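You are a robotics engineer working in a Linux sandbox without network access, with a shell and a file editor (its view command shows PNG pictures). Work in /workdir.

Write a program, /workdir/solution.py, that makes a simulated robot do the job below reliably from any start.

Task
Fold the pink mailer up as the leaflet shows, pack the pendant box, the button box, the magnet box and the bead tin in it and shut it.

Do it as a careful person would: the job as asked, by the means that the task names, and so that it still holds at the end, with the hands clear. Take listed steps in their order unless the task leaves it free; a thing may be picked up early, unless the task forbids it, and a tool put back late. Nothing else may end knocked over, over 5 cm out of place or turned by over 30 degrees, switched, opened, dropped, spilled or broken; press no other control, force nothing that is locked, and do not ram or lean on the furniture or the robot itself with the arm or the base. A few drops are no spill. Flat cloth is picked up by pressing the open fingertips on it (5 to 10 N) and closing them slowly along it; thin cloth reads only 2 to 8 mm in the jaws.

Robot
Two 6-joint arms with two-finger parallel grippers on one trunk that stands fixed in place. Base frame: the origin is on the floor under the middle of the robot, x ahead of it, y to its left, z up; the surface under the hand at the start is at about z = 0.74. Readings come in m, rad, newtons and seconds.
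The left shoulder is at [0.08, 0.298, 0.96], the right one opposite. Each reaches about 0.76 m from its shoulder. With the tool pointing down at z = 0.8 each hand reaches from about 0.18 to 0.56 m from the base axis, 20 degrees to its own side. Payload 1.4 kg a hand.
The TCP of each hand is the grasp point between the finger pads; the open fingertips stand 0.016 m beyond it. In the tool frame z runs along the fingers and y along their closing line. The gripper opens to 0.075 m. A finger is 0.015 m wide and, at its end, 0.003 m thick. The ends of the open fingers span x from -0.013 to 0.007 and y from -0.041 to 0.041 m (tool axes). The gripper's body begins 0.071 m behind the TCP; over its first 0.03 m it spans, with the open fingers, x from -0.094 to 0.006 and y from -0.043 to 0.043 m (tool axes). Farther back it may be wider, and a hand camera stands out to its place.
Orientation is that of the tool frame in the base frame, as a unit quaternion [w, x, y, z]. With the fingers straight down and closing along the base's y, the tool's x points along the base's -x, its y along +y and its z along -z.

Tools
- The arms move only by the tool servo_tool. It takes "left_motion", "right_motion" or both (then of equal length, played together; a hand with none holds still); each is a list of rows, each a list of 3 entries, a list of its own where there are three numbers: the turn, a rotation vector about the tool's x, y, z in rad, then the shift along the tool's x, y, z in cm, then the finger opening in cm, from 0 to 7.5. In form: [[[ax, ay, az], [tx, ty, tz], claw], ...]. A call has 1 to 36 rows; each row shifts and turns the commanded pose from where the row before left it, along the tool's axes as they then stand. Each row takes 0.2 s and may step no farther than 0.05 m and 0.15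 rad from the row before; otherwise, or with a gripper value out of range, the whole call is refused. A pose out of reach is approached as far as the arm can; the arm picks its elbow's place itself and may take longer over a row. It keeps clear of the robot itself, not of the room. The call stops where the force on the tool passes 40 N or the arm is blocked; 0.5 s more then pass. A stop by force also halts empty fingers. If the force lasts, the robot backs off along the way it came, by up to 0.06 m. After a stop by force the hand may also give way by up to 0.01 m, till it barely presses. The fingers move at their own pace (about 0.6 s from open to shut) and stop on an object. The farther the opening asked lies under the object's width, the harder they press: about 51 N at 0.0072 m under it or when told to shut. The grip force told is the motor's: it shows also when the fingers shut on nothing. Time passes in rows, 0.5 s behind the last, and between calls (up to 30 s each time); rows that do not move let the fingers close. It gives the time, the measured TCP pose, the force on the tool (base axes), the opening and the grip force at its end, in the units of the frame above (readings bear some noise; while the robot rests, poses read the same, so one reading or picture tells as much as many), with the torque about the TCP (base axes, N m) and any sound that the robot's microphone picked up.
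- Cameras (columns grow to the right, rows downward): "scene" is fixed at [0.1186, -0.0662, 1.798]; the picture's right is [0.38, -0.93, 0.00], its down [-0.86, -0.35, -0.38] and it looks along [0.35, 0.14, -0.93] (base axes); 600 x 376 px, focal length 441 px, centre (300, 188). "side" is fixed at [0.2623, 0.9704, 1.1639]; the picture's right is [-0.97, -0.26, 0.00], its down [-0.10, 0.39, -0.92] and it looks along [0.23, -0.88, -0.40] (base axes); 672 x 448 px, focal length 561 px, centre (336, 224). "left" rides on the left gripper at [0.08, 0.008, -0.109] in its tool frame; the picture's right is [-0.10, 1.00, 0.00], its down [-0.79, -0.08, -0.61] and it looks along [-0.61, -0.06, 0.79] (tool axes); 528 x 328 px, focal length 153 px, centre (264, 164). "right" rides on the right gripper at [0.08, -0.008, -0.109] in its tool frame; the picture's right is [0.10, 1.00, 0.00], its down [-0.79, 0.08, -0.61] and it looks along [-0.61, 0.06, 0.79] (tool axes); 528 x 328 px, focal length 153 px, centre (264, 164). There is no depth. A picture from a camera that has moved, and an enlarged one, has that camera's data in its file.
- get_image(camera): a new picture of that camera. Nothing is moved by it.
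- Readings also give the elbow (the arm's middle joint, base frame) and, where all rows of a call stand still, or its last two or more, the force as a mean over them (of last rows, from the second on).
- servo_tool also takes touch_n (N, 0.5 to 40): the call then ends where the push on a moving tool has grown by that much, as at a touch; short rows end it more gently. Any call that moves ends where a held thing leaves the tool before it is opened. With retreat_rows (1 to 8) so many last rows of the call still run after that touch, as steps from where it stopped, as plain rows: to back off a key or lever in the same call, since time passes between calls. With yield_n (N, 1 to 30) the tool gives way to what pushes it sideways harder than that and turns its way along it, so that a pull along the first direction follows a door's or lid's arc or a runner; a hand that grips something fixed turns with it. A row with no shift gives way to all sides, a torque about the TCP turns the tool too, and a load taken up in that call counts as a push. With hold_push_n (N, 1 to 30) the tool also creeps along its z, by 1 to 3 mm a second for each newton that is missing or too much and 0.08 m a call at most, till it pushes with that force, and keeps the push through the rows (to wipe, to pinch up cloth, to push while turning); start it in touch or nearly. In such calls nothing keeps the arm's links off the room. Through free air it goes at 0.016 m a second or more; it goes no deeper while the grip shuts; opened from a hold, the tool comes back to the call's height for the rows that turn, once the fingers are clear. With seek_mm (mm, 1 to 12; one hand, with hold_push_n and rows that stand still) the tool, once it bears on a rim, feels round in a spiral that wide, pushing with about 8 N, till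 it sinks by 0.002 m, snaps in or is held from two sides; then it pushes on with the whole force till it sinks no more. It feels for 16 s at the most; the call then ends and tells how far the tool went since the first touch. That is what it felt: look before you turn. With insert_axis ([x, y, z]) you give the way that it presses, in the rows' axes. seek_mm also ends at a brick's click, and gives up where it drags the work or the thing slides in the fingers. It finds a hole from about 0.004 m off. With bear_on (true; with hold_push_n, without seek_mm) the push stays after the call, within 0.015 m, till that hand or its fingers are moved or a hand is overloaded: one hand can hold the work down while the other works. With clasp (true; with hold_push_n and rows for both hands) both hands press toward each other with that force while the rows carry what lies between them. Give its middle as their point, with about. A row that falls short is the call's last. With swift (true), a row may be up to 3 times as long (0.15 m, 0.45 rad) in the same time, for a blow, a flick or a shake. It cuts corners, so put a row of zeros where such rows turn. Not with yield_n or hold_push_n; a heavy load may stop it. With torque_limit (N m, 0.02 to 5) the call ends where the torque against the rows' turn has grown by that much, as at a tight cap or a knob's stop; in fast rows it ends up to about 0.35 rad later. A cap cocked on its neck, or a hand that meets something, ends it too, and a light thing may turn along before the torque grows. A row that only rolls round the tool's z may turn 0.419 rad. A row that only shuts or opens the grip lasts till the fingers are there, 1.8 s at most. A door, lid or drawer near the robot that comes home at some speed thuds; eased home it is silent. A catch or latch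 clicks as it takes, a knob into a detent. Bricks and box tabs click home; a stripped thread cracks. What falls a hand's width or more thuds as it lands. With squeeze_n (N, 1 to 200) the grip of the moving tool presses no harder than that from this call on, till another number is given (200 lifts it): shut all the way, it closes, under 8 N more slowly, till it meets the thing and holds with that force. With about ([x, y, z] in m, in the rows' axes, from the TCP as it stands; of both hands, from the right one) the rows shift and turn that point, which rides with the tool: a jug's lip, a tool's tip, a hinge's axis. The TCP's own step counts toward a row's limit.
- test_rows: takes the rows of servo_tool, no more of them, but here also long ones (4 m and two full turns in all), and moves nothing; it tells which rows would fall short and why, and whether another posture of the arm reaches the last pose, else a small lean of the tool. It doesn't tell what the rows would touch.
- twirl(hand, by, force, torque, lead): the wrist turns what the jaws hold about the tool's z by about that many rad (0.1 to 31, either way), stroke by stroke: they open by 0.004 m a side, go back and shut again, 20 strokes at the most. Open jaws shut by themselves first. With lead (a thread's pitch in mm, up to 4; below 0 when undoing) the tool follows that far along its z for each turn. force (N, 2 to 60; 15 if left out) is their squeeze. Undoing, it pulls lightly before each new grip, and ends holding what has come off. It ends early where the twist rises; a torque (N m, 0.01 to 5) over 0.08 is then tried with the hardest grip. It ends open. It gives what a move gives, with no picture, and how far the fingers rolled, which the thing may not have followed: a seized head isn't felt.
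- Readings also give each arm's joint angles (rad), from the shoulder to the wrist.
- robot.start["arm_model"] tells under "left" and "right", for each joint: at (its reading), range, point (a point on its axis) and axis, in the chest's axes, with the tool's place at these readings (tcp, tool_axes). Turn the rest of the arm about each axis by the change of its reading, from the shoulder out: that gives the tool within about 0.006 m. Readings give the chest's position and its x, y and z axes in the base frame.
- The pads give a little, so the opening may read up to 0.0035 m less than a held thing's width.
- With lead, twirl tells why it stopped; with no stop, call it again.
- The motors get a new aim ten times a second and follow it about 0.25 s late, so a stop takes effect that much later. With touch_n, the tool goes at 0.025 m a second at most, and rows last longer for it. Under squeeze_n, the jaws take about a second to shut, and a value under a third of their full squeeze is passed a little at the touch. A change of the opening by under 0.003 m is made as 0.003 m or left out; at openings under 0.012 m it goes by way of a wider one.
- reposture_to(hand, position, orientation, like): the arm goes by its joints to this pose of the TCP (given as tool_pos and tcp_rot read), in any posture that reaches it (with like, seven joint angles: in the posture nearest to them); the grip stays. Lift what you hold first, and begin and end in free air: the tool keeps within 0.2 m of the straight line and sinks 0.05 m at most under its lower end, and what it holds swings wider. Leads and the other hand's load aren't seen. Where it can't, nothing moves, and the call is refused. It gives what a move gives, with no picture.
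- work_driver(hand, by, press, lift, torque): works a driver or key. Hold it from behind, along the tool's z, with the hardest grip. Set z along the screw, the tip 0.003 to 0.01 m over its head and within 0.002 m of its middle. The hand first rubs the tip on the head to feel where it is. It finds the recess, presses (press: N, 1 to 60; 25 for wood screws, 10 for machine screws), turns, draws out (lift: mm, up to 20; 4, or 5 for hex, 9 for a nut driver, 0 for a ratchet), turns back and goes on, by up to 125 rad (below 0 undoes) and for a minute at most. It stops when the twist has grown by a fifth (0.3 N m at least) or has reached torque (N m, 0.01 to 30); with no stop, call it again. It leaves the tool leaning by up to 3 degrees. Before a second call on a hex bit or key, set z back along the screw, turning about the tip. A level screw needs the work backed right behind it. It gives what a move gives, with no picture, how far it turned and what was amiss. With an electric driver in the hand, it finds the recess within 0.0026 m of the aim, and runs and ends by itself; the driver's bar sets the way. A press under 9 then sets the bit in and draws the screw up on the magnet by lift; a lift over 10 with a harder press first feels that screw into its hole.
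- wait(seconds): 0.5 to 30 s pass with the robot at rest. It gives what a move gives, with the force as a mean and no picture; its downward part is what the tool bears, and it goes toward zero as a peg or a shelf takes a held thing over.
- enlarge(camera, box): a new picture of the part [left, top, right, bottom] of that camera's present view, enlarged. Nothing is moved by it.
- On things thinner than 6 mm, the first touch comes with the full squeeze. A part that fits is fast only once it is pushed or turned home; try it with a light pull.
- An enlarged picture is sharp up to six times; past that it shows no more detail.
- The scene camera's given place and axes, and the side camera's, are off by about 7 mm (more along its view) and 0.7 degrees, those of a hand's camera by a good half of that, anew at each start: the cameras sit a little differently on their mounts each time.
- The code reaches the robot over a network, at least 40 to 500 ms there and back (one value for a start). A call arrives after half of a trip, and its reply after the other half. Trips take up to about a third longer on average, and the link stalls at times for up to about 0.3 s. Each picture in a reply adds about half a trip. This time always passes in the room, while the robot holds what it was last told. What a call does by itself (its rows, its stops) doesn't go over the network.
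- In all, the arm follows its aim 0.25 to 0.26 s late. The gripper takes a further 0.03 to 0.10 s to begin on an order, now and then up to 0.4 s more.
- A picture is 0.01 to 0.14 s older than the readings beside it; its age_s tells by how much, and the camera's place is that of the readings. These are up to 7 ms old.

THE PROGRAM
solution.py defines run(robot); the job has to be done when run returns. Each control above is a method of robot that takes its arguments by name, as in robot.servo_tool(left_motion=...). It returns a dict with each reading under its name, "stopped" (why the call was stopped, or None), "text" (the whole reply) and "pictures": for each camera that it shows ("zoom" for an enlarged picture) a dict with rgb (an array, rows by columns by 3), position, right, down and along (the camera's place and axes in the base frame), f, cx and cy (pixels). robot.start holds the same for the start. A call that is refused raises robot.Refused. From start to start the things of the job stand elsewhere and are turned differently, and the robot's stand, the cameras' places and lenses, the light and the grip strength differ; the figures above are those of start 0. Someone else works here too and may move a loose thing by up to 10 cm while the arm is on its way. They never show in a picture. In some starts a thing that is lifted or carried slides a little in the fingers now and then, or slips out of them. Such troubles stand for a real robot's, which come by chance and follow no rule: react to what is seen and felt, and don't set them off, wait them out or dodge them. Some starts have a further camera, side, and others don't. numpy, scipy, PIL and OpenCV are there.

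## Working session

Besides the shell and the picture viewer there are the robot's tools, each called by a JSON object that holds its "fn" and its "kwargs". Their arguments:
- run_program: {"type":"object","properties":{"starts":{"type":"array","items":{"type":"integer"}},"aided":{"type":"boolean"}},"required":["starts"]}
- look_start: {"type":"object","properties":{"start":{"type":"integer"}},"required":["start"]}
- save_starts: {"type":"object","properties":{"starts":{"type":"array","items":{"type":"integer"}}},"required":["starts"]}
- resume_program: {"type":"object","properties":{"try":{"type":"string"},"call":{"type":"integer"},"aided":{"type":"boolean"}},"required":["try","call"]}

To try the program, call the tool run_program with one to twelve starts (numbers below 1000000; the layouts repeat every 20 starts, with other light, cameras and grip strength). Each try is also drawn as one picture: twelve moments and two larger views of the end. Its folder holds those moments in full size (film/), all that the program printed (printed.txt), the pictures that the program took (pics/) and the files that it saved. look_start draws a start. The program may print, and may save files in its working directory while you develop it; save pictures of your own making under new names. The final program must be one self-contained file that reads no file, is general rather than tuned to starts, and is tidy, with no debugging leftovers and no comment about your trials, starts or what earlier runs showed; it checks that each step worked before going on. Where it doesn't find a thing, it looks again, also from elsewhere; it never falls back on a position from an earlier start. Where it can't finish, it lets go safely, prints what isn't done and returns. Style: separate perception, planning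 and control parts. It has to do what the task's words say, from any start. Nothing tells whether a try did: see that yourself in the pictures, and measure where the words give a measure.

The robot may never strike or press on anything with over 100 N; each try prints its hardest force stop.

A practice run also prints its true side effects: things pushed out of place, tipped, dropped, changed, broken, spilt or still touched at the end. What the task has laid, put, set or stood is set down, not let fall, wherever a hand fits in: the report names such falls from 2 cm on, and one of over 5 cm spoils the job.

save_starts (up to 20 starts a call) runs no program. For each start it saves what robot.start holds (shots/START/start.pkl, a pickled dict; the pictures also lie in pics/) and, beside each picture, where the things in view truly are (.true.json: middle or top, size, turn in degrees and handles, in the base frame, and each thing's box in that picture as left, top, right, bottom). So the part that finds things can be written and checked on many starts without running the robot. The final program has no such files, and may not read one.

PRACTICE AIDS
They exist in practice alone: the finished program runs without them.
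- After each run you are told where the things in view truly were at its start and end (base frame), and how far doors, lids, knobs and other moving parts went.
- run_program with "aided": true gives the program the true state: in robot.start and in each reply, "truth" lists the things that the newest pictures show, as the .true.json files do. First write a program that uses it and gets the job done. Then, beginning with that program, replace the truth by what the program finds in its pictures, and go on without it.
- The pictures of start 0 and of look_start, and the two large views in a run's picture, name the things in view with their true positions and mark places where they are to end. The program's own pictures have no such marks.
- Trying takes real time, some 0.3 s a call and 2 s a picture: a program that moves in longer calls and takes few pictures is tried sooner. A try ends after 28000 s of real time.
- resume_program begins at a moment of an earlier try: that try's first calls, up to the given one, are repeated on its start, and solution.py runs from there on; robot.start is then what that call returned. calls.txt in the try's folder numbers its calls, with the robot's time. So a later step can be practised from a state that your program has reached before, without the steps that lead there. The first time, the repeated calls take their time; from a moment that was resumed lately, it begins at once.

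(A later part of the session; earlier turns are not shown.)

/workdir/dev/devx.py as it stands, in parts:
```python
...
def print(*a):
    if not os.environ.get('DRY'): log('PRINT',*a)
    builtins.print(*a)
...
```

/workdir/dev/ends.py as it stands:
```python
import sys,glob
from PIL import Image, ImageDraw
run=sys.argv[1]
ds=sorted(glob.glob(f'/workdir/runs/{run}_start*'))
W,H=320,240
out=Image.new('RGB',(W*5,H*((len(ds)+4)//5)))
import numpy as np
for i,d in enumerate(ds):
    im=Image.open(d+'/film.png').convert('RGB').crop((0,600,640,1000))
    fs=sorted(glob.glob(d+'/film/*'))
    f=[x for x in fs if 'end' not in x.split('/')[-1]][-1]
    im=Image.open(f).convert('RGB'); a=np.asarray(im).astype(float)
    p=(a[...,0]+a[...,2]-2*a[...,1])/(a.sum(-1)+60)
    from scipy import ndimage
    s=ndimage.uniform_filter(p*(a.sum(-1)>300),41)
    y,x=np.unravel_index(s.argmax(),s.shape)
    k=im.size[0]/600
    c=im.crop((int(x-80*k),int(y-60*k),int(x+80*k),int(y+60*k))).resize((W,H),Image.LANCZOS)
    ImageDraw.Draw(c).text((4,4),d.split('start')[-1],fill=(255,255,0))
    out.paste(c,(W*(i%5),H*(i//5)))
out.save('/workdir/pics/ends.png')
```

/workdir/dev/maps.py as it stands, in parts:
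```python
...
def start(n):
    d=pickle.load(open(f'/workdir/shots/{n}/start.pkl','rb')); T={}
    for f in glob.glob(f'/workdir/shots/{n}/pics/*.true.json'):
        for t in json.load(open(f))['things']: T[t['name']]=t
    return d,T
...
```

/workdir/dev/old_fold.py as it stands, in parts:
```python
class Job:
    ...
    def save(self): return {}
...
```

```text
truly, at the end (base frame, m): pink mailer middle [0.394, 0.008, 0.741], turned -92.0 degrees; pendant box middle [0.388, 0.01, 0.751], turned -3.0 degrees; pink mailer inside top [0.398, 0.008, 0.743], turned -92.0 degrees; button box middle [0.391, 0.01, 0.766], turned 178.0 degrees; magnet box middle [0.392, 0.007, 0.782], turned -92.0 degrees; bead tin middle [0.391, 0.007, 0.797], turned 3.0 degrees; pink mailer left wall top middle [0.397, 0.088, 0.818], turned to 90.5 degrees (shut 90.0, open 0.0); pink mailer right wall top middle [0.391, -0.072, 0.818], turned to 91.2 degrees (shut 90.0, open 0.0); pink mailer left front ear middle [0.368, 0.089, 0.779], turned to 89.7 degrees (shut 90.0, open 0.0); pink mailer left outer wall middle [0.397, 0.091, 0.78], turned to 89.7 degrees (shut 90.0, open 0.0); pink mailer left inner wall middle [0.397, 0.084, 0.781], turned to 88.9 degrees (shut 90.0, open 0.0); pink mailer left lid wing middle [0.399, 0.078, 0.788], turned to 94.0 degrees (shut 90.0, open 0.0); pink mailer right front ear middle [0.362, -0.071, 0.779], turned to 89.5 degrees (shut 90.0, open 0.0); pink mailer right outer wall middle [0.391, -0.076, 0.78], turned to 89.7 degrees (shut 90.0, open 0.0); pink mailer left back ear middle [0.425, 0.087, 0.778], turned to 89.5 degrees (shut 90.0, open 0.0); pink mailer right inner wall middle [0.391, -0.069, 0.781], turned to 88.3 degrees (shut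 90.0, open 0.0)
truly, parts that move: pink mailer left front ear turns from 90 (shut) to 0 (open) degrees: -0 at the start, -29.8 to 157.2 on the way, 89.7 at the end; pink mailer left wall top turns from 90 (shut) to 0 (open) degrees: 0 at the start, -0.3 to 94.9 on the way, 90.5 at the end; pink mailer left inner wall turns from 90 (shut) to 0 (open) degrees: 0 at the start, 0 to 136.1 on the way, 88.9 at the end; pink mailer left outer wall turns from 90 (shut) to 0 (open) degrees: -0 at the start, -0.1 to 90.3 on the way, 89.7 at the end; pink mailer front wall turns from 90 (shut) to 0 (open) degrees: -0 at the start, -0.2 to 149.2 on the way, 89.3 at the end; pink mailer left back ear turns from 90 (shut) to 0 (open) degrees: 0 at the start, -50 to 155.4 on the way, 89.5 at the end; pink mailer back wall turns from 90 (shut) to 0 (open) degrees: -0 at the start, -0.5 to 154.1 on the way, 89.4 at the end; pink mailer right front ear turns from 90 (shut) to 0 (open) degrees: -0 at the start, -30.2 to 164.4 on the way, 89.5 at the end
The mailer is folded, packed and shut.

start 50003: the program ran to its end; ended at 939 s after 647 calls; force stops 0; side effects: none; picture: runs/100_start50003/film.png
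truly, at the start (base frame, m): pink mailer middle [0.353, -0.019, 0.741], turned -69.0 degrees; pendant box middle [0.447, 0.404, 0.748], turned -177.0 degrees; pink mailer inside top [0.356, -0.017, 0.743], turned -69.0 degrees; button box middle [0.418, 0.262, 0.748], turned -9.0 degrees; magnet box middle [0.533, -0.173, 0.748], turned -53.0 degrees; bead tin middle [0.32, -0.257, 0.748], turned -112.0 degrees; pink mailer front wall middle [0.269, -0.05, 0.741], turned to -0.0 degrees (shut 90.0, open 0.0); pink mailer right front ear middle [0.306, -0.146, 0.741], turned to -0.0 degrees (shut 90.0, open 0.0); pink mailer right outer wall middle [0.395, -0.133, 0.741], turned to -0.0 degrees (shut 90.0, open 0.0); pink mailer left wall top middle [0.295, 0.135, 0.741], turned to 0.0 degrees (shut 90.0, open 0.0); pink mailer left inner wall middle [0.28, 0.173, 0.741], turned to 0.0 degrees (shut 90.0, open 0.0); pink mailer right wall top middle [0.41, -0.172, 0.741], turned to 0.0 degrees (shut 90.0, open 0.0); pink mailer left outer wall middle [0.31, 0.096, 0.741], turned to -0.0 degrees (shut 90.0, open 0.0); pink mailer back wall middle [0.437, 0.013, 0.741], turned to -0.0 degrees (shut 90.0, open 0.0); pink mailer right back ear middle [0.472, -0.084, 0.741], turned to 0.0 degrees (shut 90.0, open 0.0); pink mailer left front ear middle [0.234, 0.047, 0.741], turned to -0.0 degrees (shut 90.0, open 0.0)
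truly, at the end (base frame, m): pink mailer middle [0.413, 0.003, 0.741], turned -94.0 degrees; pendant box middle [0.411, 0.005, 0.751], turned 177.0 degrees; pink mailer inside top [0.417, 0.002, 0.743], turned -94.0 degrees; button box middle [0.407, 0.005, 0.766], turned -4.0 degrees; magnet box middle [0.408, 0.003, 0.782], turned -94.0 degrees; bead tin middle [0.405, 0.001, 0.797], turned 165.0 degrees; pink mailer left wall top middle [0.418, 0.083, 0.818], turned to 90.6 degrees (shut 90.0, open 0.0); pink mailer right wall top middle [0.408, -0.077, 0.818], turned to 93.3 degrees (shut 90.0, open 0.0); pink mailer left front ear middle [0.389, 0.085, 0.779], turned to 89.6 degrees (shut 90.0, open 0.0); pink mailer left outer wall middle [0.418, 0.086, 0.78], turned to 89.7 degrees (shut 90.0, open 0.0); pink mailer right outer wall middle [0.408, -0.081, 0.78], turned to 89.7 degrees (shut 90.0, open 0.0); pink mailer right front ear middle [0.379, -0.075, 0.779], turned to 89.5 degrees (shut 90.0, open 0.0); pink mailer left inner wall middle [0.418, 0.079, 0.781], turned to 88.8 degrees (shut 90.0, open 0.0); pink mailer right inner wall middle [0.408, -0.073, 0.781], turned to 86.1 degrees (shut 90.0, open 0.0); pink mailer left lid wing middle [0.42, 0.073, 0.788], turned to 93.1 degrees (shut 90.0, open 0.0); pink mailer right lid wing middle [0.411, -0.067, 0.788], turned to 93.7 degrees (shut 90.0, open 0.0)
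truly, parts that move: pink mailer front wall turns from 90 (shut) to 0 (open) degrees: -0 at the start, -0 to 152 on the way, 89.3 at the end; pink mailer right front ear turns from 90 (shut) to 0 (open) degrees: -0 at the start, -41 to 164.3 on the way, 89.5 at the end; pink mailer right outer wall turns from 90 (shut) to 0 (open) degrees: -0 at the start, -0.6 to 90.4 on the way, 89.7 at the end; pink mailer left wall top turns from 90 (shut) to 0 (open) degrees: 0 at the start, -0.6 to 94.9 on the way, 90.6 at the end; pink mailer left inner wall turns from 90 (shut) to 0 (open) degrees: 0 at the start, 0 to 137.1 on the way, 88.8 at the end; pink mailer right wall top turns from 90 (shut) to 0 (open) degrees: 0 at the start, -0.8 to 94.8 on the way, 93.3 at the end; pink mailer left outer wall turns from 90 (shut) to 0 (open) degrees: -0 at the start, -0.3 to 90.4 on the way, 89.7 at the end; pink mailer back wall turns from 90 (shut) to 0 (open) degrees: -0 at the start, -0.6 to 156.9 on the way, 89.4 at the end
The mailer is folded, packed and shut.
```

```bash
cd /workdir && python3 dev/ends.py 100 && for d in runs/100_start*; do echo "$d: $(cat $d/printed.txt | tr '\n' '|')"; done; cmp solution.py dev/clean_098.py && echo "solution.py unchanged"
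python3 - <<'E'
import glob,re,os
from PIL import Image, ImageDraw
code={'servo_tool':'s','get_image':'g','enlarge':'e','test_rows':'T','wait':'W'}
cases=[]
for d in sorted(glob.glob('runs/100_start*')):
    L=[l.split() for l in open(d+'/calls.txt')]
    s=''.join(code.get(l[3],'?') for l in L)
    parts=[p for p in s.split('W') if 'T' in p]
    print(d[-5:], ' | '.join(re.sub(r'(.)\1{2,}',lambda m:m.group(1)+str(len(m.group(0))),re.sub(r'(eggs+)+$','',p[p.index('T'):])) for p in parts))
    for m in re.finditer(r'Tses{4,10}ge|Tses{3,5}T+s{2,4}ge',s):
        print('   repick', m.start()+1,m.end(),m.group(0)); cases.append((d,m.start()-1,m.end()+5))
W,H=260,170
sheet=Image.new('RGB',(W*6,H*max(len(cases),1)))
for r,(d,a,b) in enumerate(cases):
    L=[l.split() for l in open(d+'/calls.txt')]
    c=[int(l[0]) for l in L if l[3] in('get_image','enlarge')]
    P=sorted(p for p in glob.glob(d+'/pics/*.png') if not os.path.basename(p).startswith('000'))
    for i,(k,p) in enumerate([(k,p) for k,p in zip(c,P) if a<=k<=b][:6]):
        im=Image.open(p).convert('RGB'); im.thumbnail((W,H)); sheet.paste(im,(i*W,r*H))
        ImageDraw.Draw(sheet).text((i*W+3,r*H+3),'%s c%d'%(d[-5:],k),fill=(255,255,0))
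sheet.save('pics/repicks2.png')
E
```

```text
runs/100_start50000: The mailer is folded, packed and shut.|
runs/100_start50002: The mailer is folded, packed and shut.|
runs/100_start50003: The mailer is folded, packed and shut.|
runs/100_start50004: The mailer is folded, packed and shut.|
runs/100_start50010: The mailer is folded, packed and shut.|
runs/100_start50011: The mailer is folded, packed and shut.|
runs/100_start50014: The mailer is folded, packed and shut.|
runs/100_start50015: The mailer is folded, packed and shut.|
runs/100_start50018: The mailer is folded, packed and shut.|
runs/100_start50019: The mailer is folded, packed and shut.|
solution.py unchanged
50000 Tses4Ts4Tses4Ts5 | Tses13esgeTses12esgeTses10esgeTses11ese3s5
50002 Tses3Ts4Tses3Ts4T3ses4Ts4Tses3Ts5 | Tses13esgeTses12esgeTses12esgeTses11ese3s5
50003 Tses3Ts4Tses4Ts4T4ses7geT5ses3Ts5 | Tses12esessgeTses8geTses10esessgeTses12esessgeTses7geesge3sge6sggsggsggsggeTses12esesse3s5
   repick 54 65 Tsesssssssge
   repick 477 489 Tsessssssssge
   repick 532 543 Tsesssssssge
50004 TTses4Ts4Tses5Ts5 | TTses12esgeTses13esgeTses12esgeTses13ese3s5
50010 Tses3Ts4Tses5Ts4Tses5Ts4Tses3Ts5 | Tses11esgeTses13esgeTses10esgeTses11ese3s5
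50011 T4ses5Ts4Tses3Ts4Tses7geTses4Ts4Tses3Ts5 | Tses13esgeTses12esgeTses12esgeTses10ese3s5
   repick 55 66 Tsesssssssge
50014 T3s4geTses5Ts4Tses5Ts5 | Tses12esgeTses14esgeTses13esgeTTses12ese3s5
50015 Tses4Ts3geeTses4Ts4Tses4Ts4Tses5Ts4Tses5Ts5 | Tses12esgeTses12esgsgsge4sggeTses10esgsgsge4sggsggsggeTTses8geTs4geTses3Ts5gsgsge4sggeTses11ese3s5
   repick 28 40 TsessssTsssge
   repick 564 576 Tsessssssssge
50018 Tses4Ts4Tses4Ts4Tses3Ts5 | Tses13esgeTses13esgeTses13esgeT3ses10ese3s5
50019 TTses3Ts4Tses4Ts4T5ses3Ts5 | Tses14esgeTses13esgeTses12esgeTses12ese3s5
```

View /workdir/pics/ends.png

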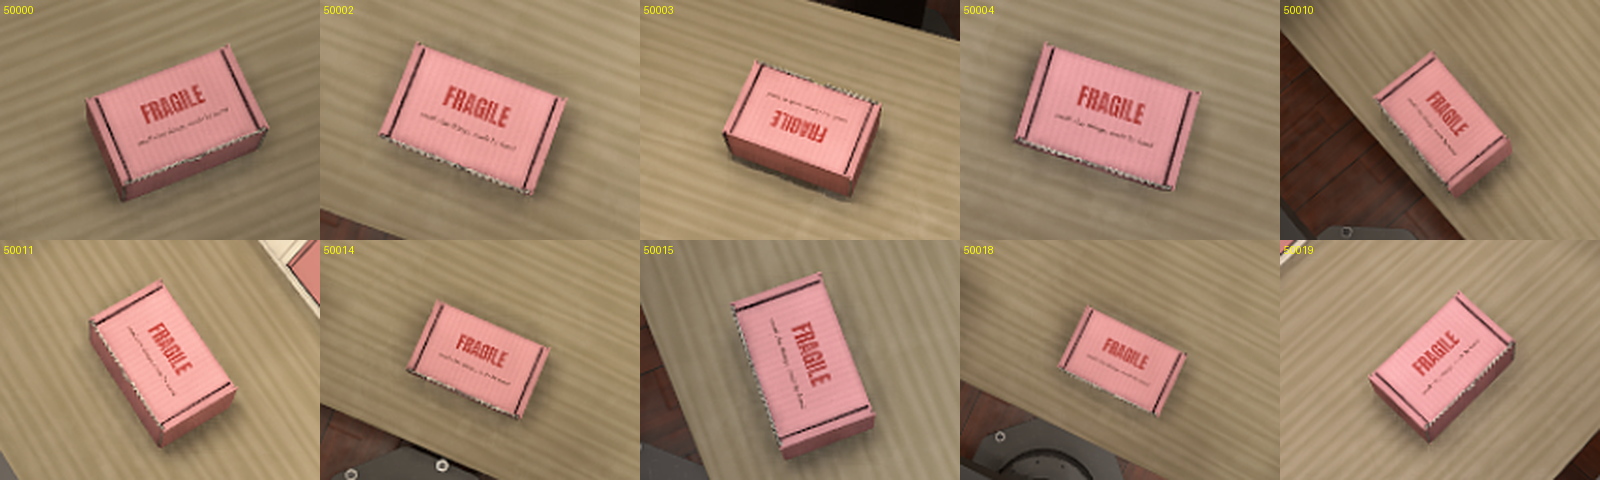

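View /workdir/pics/repicks2.png

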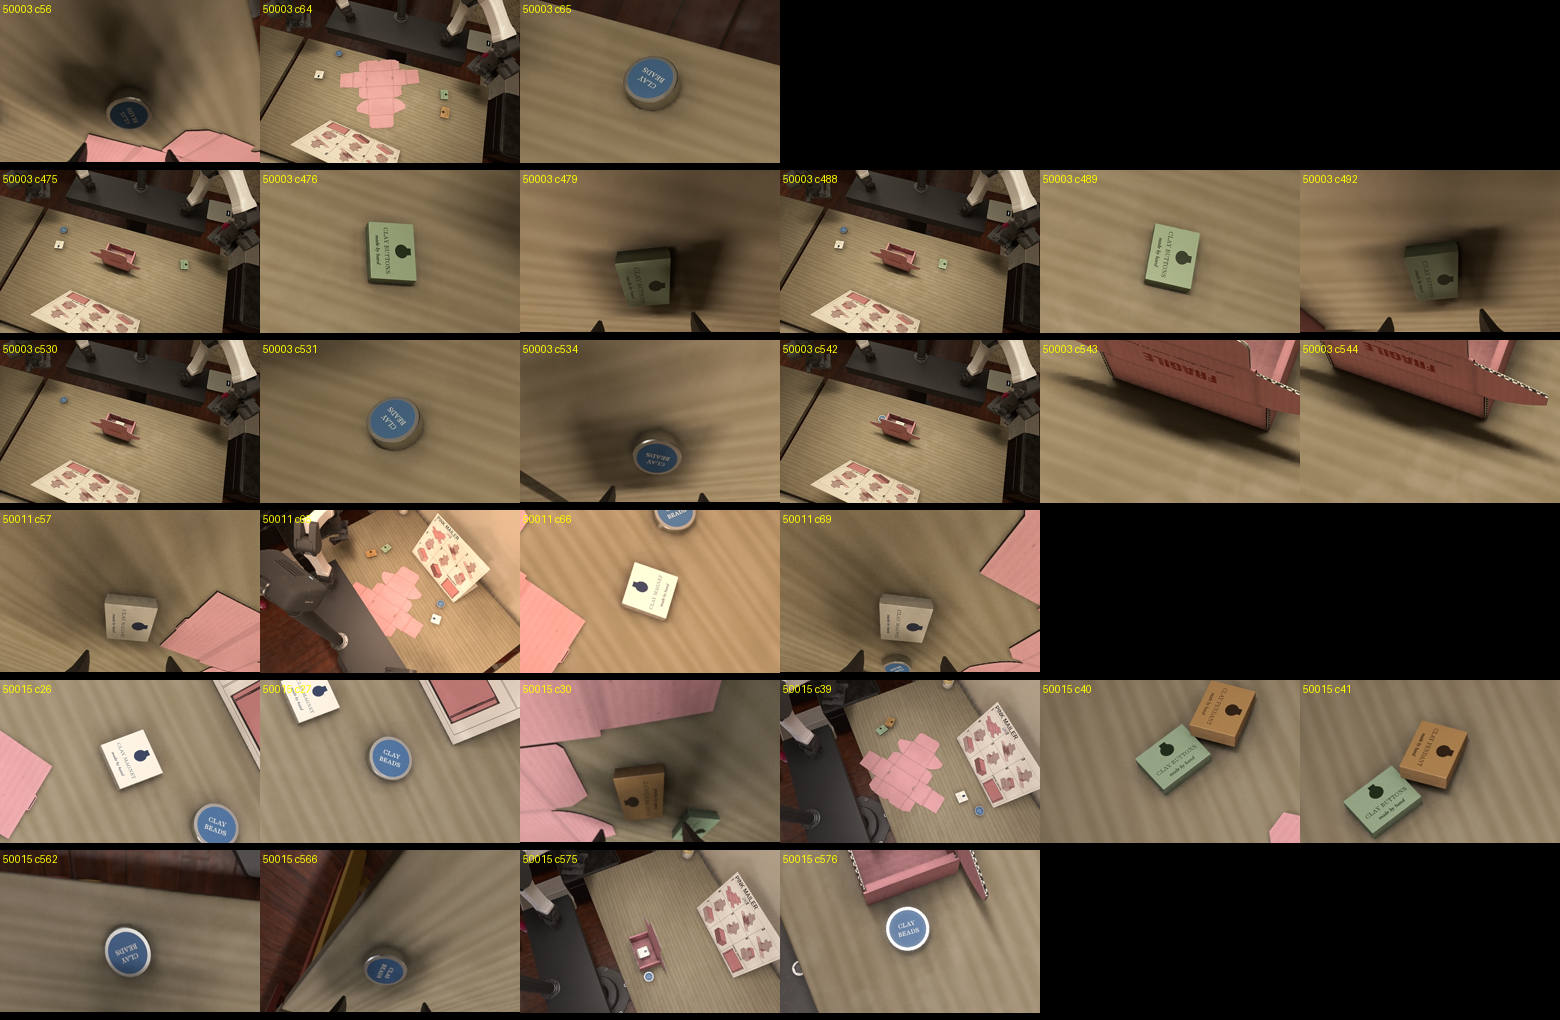

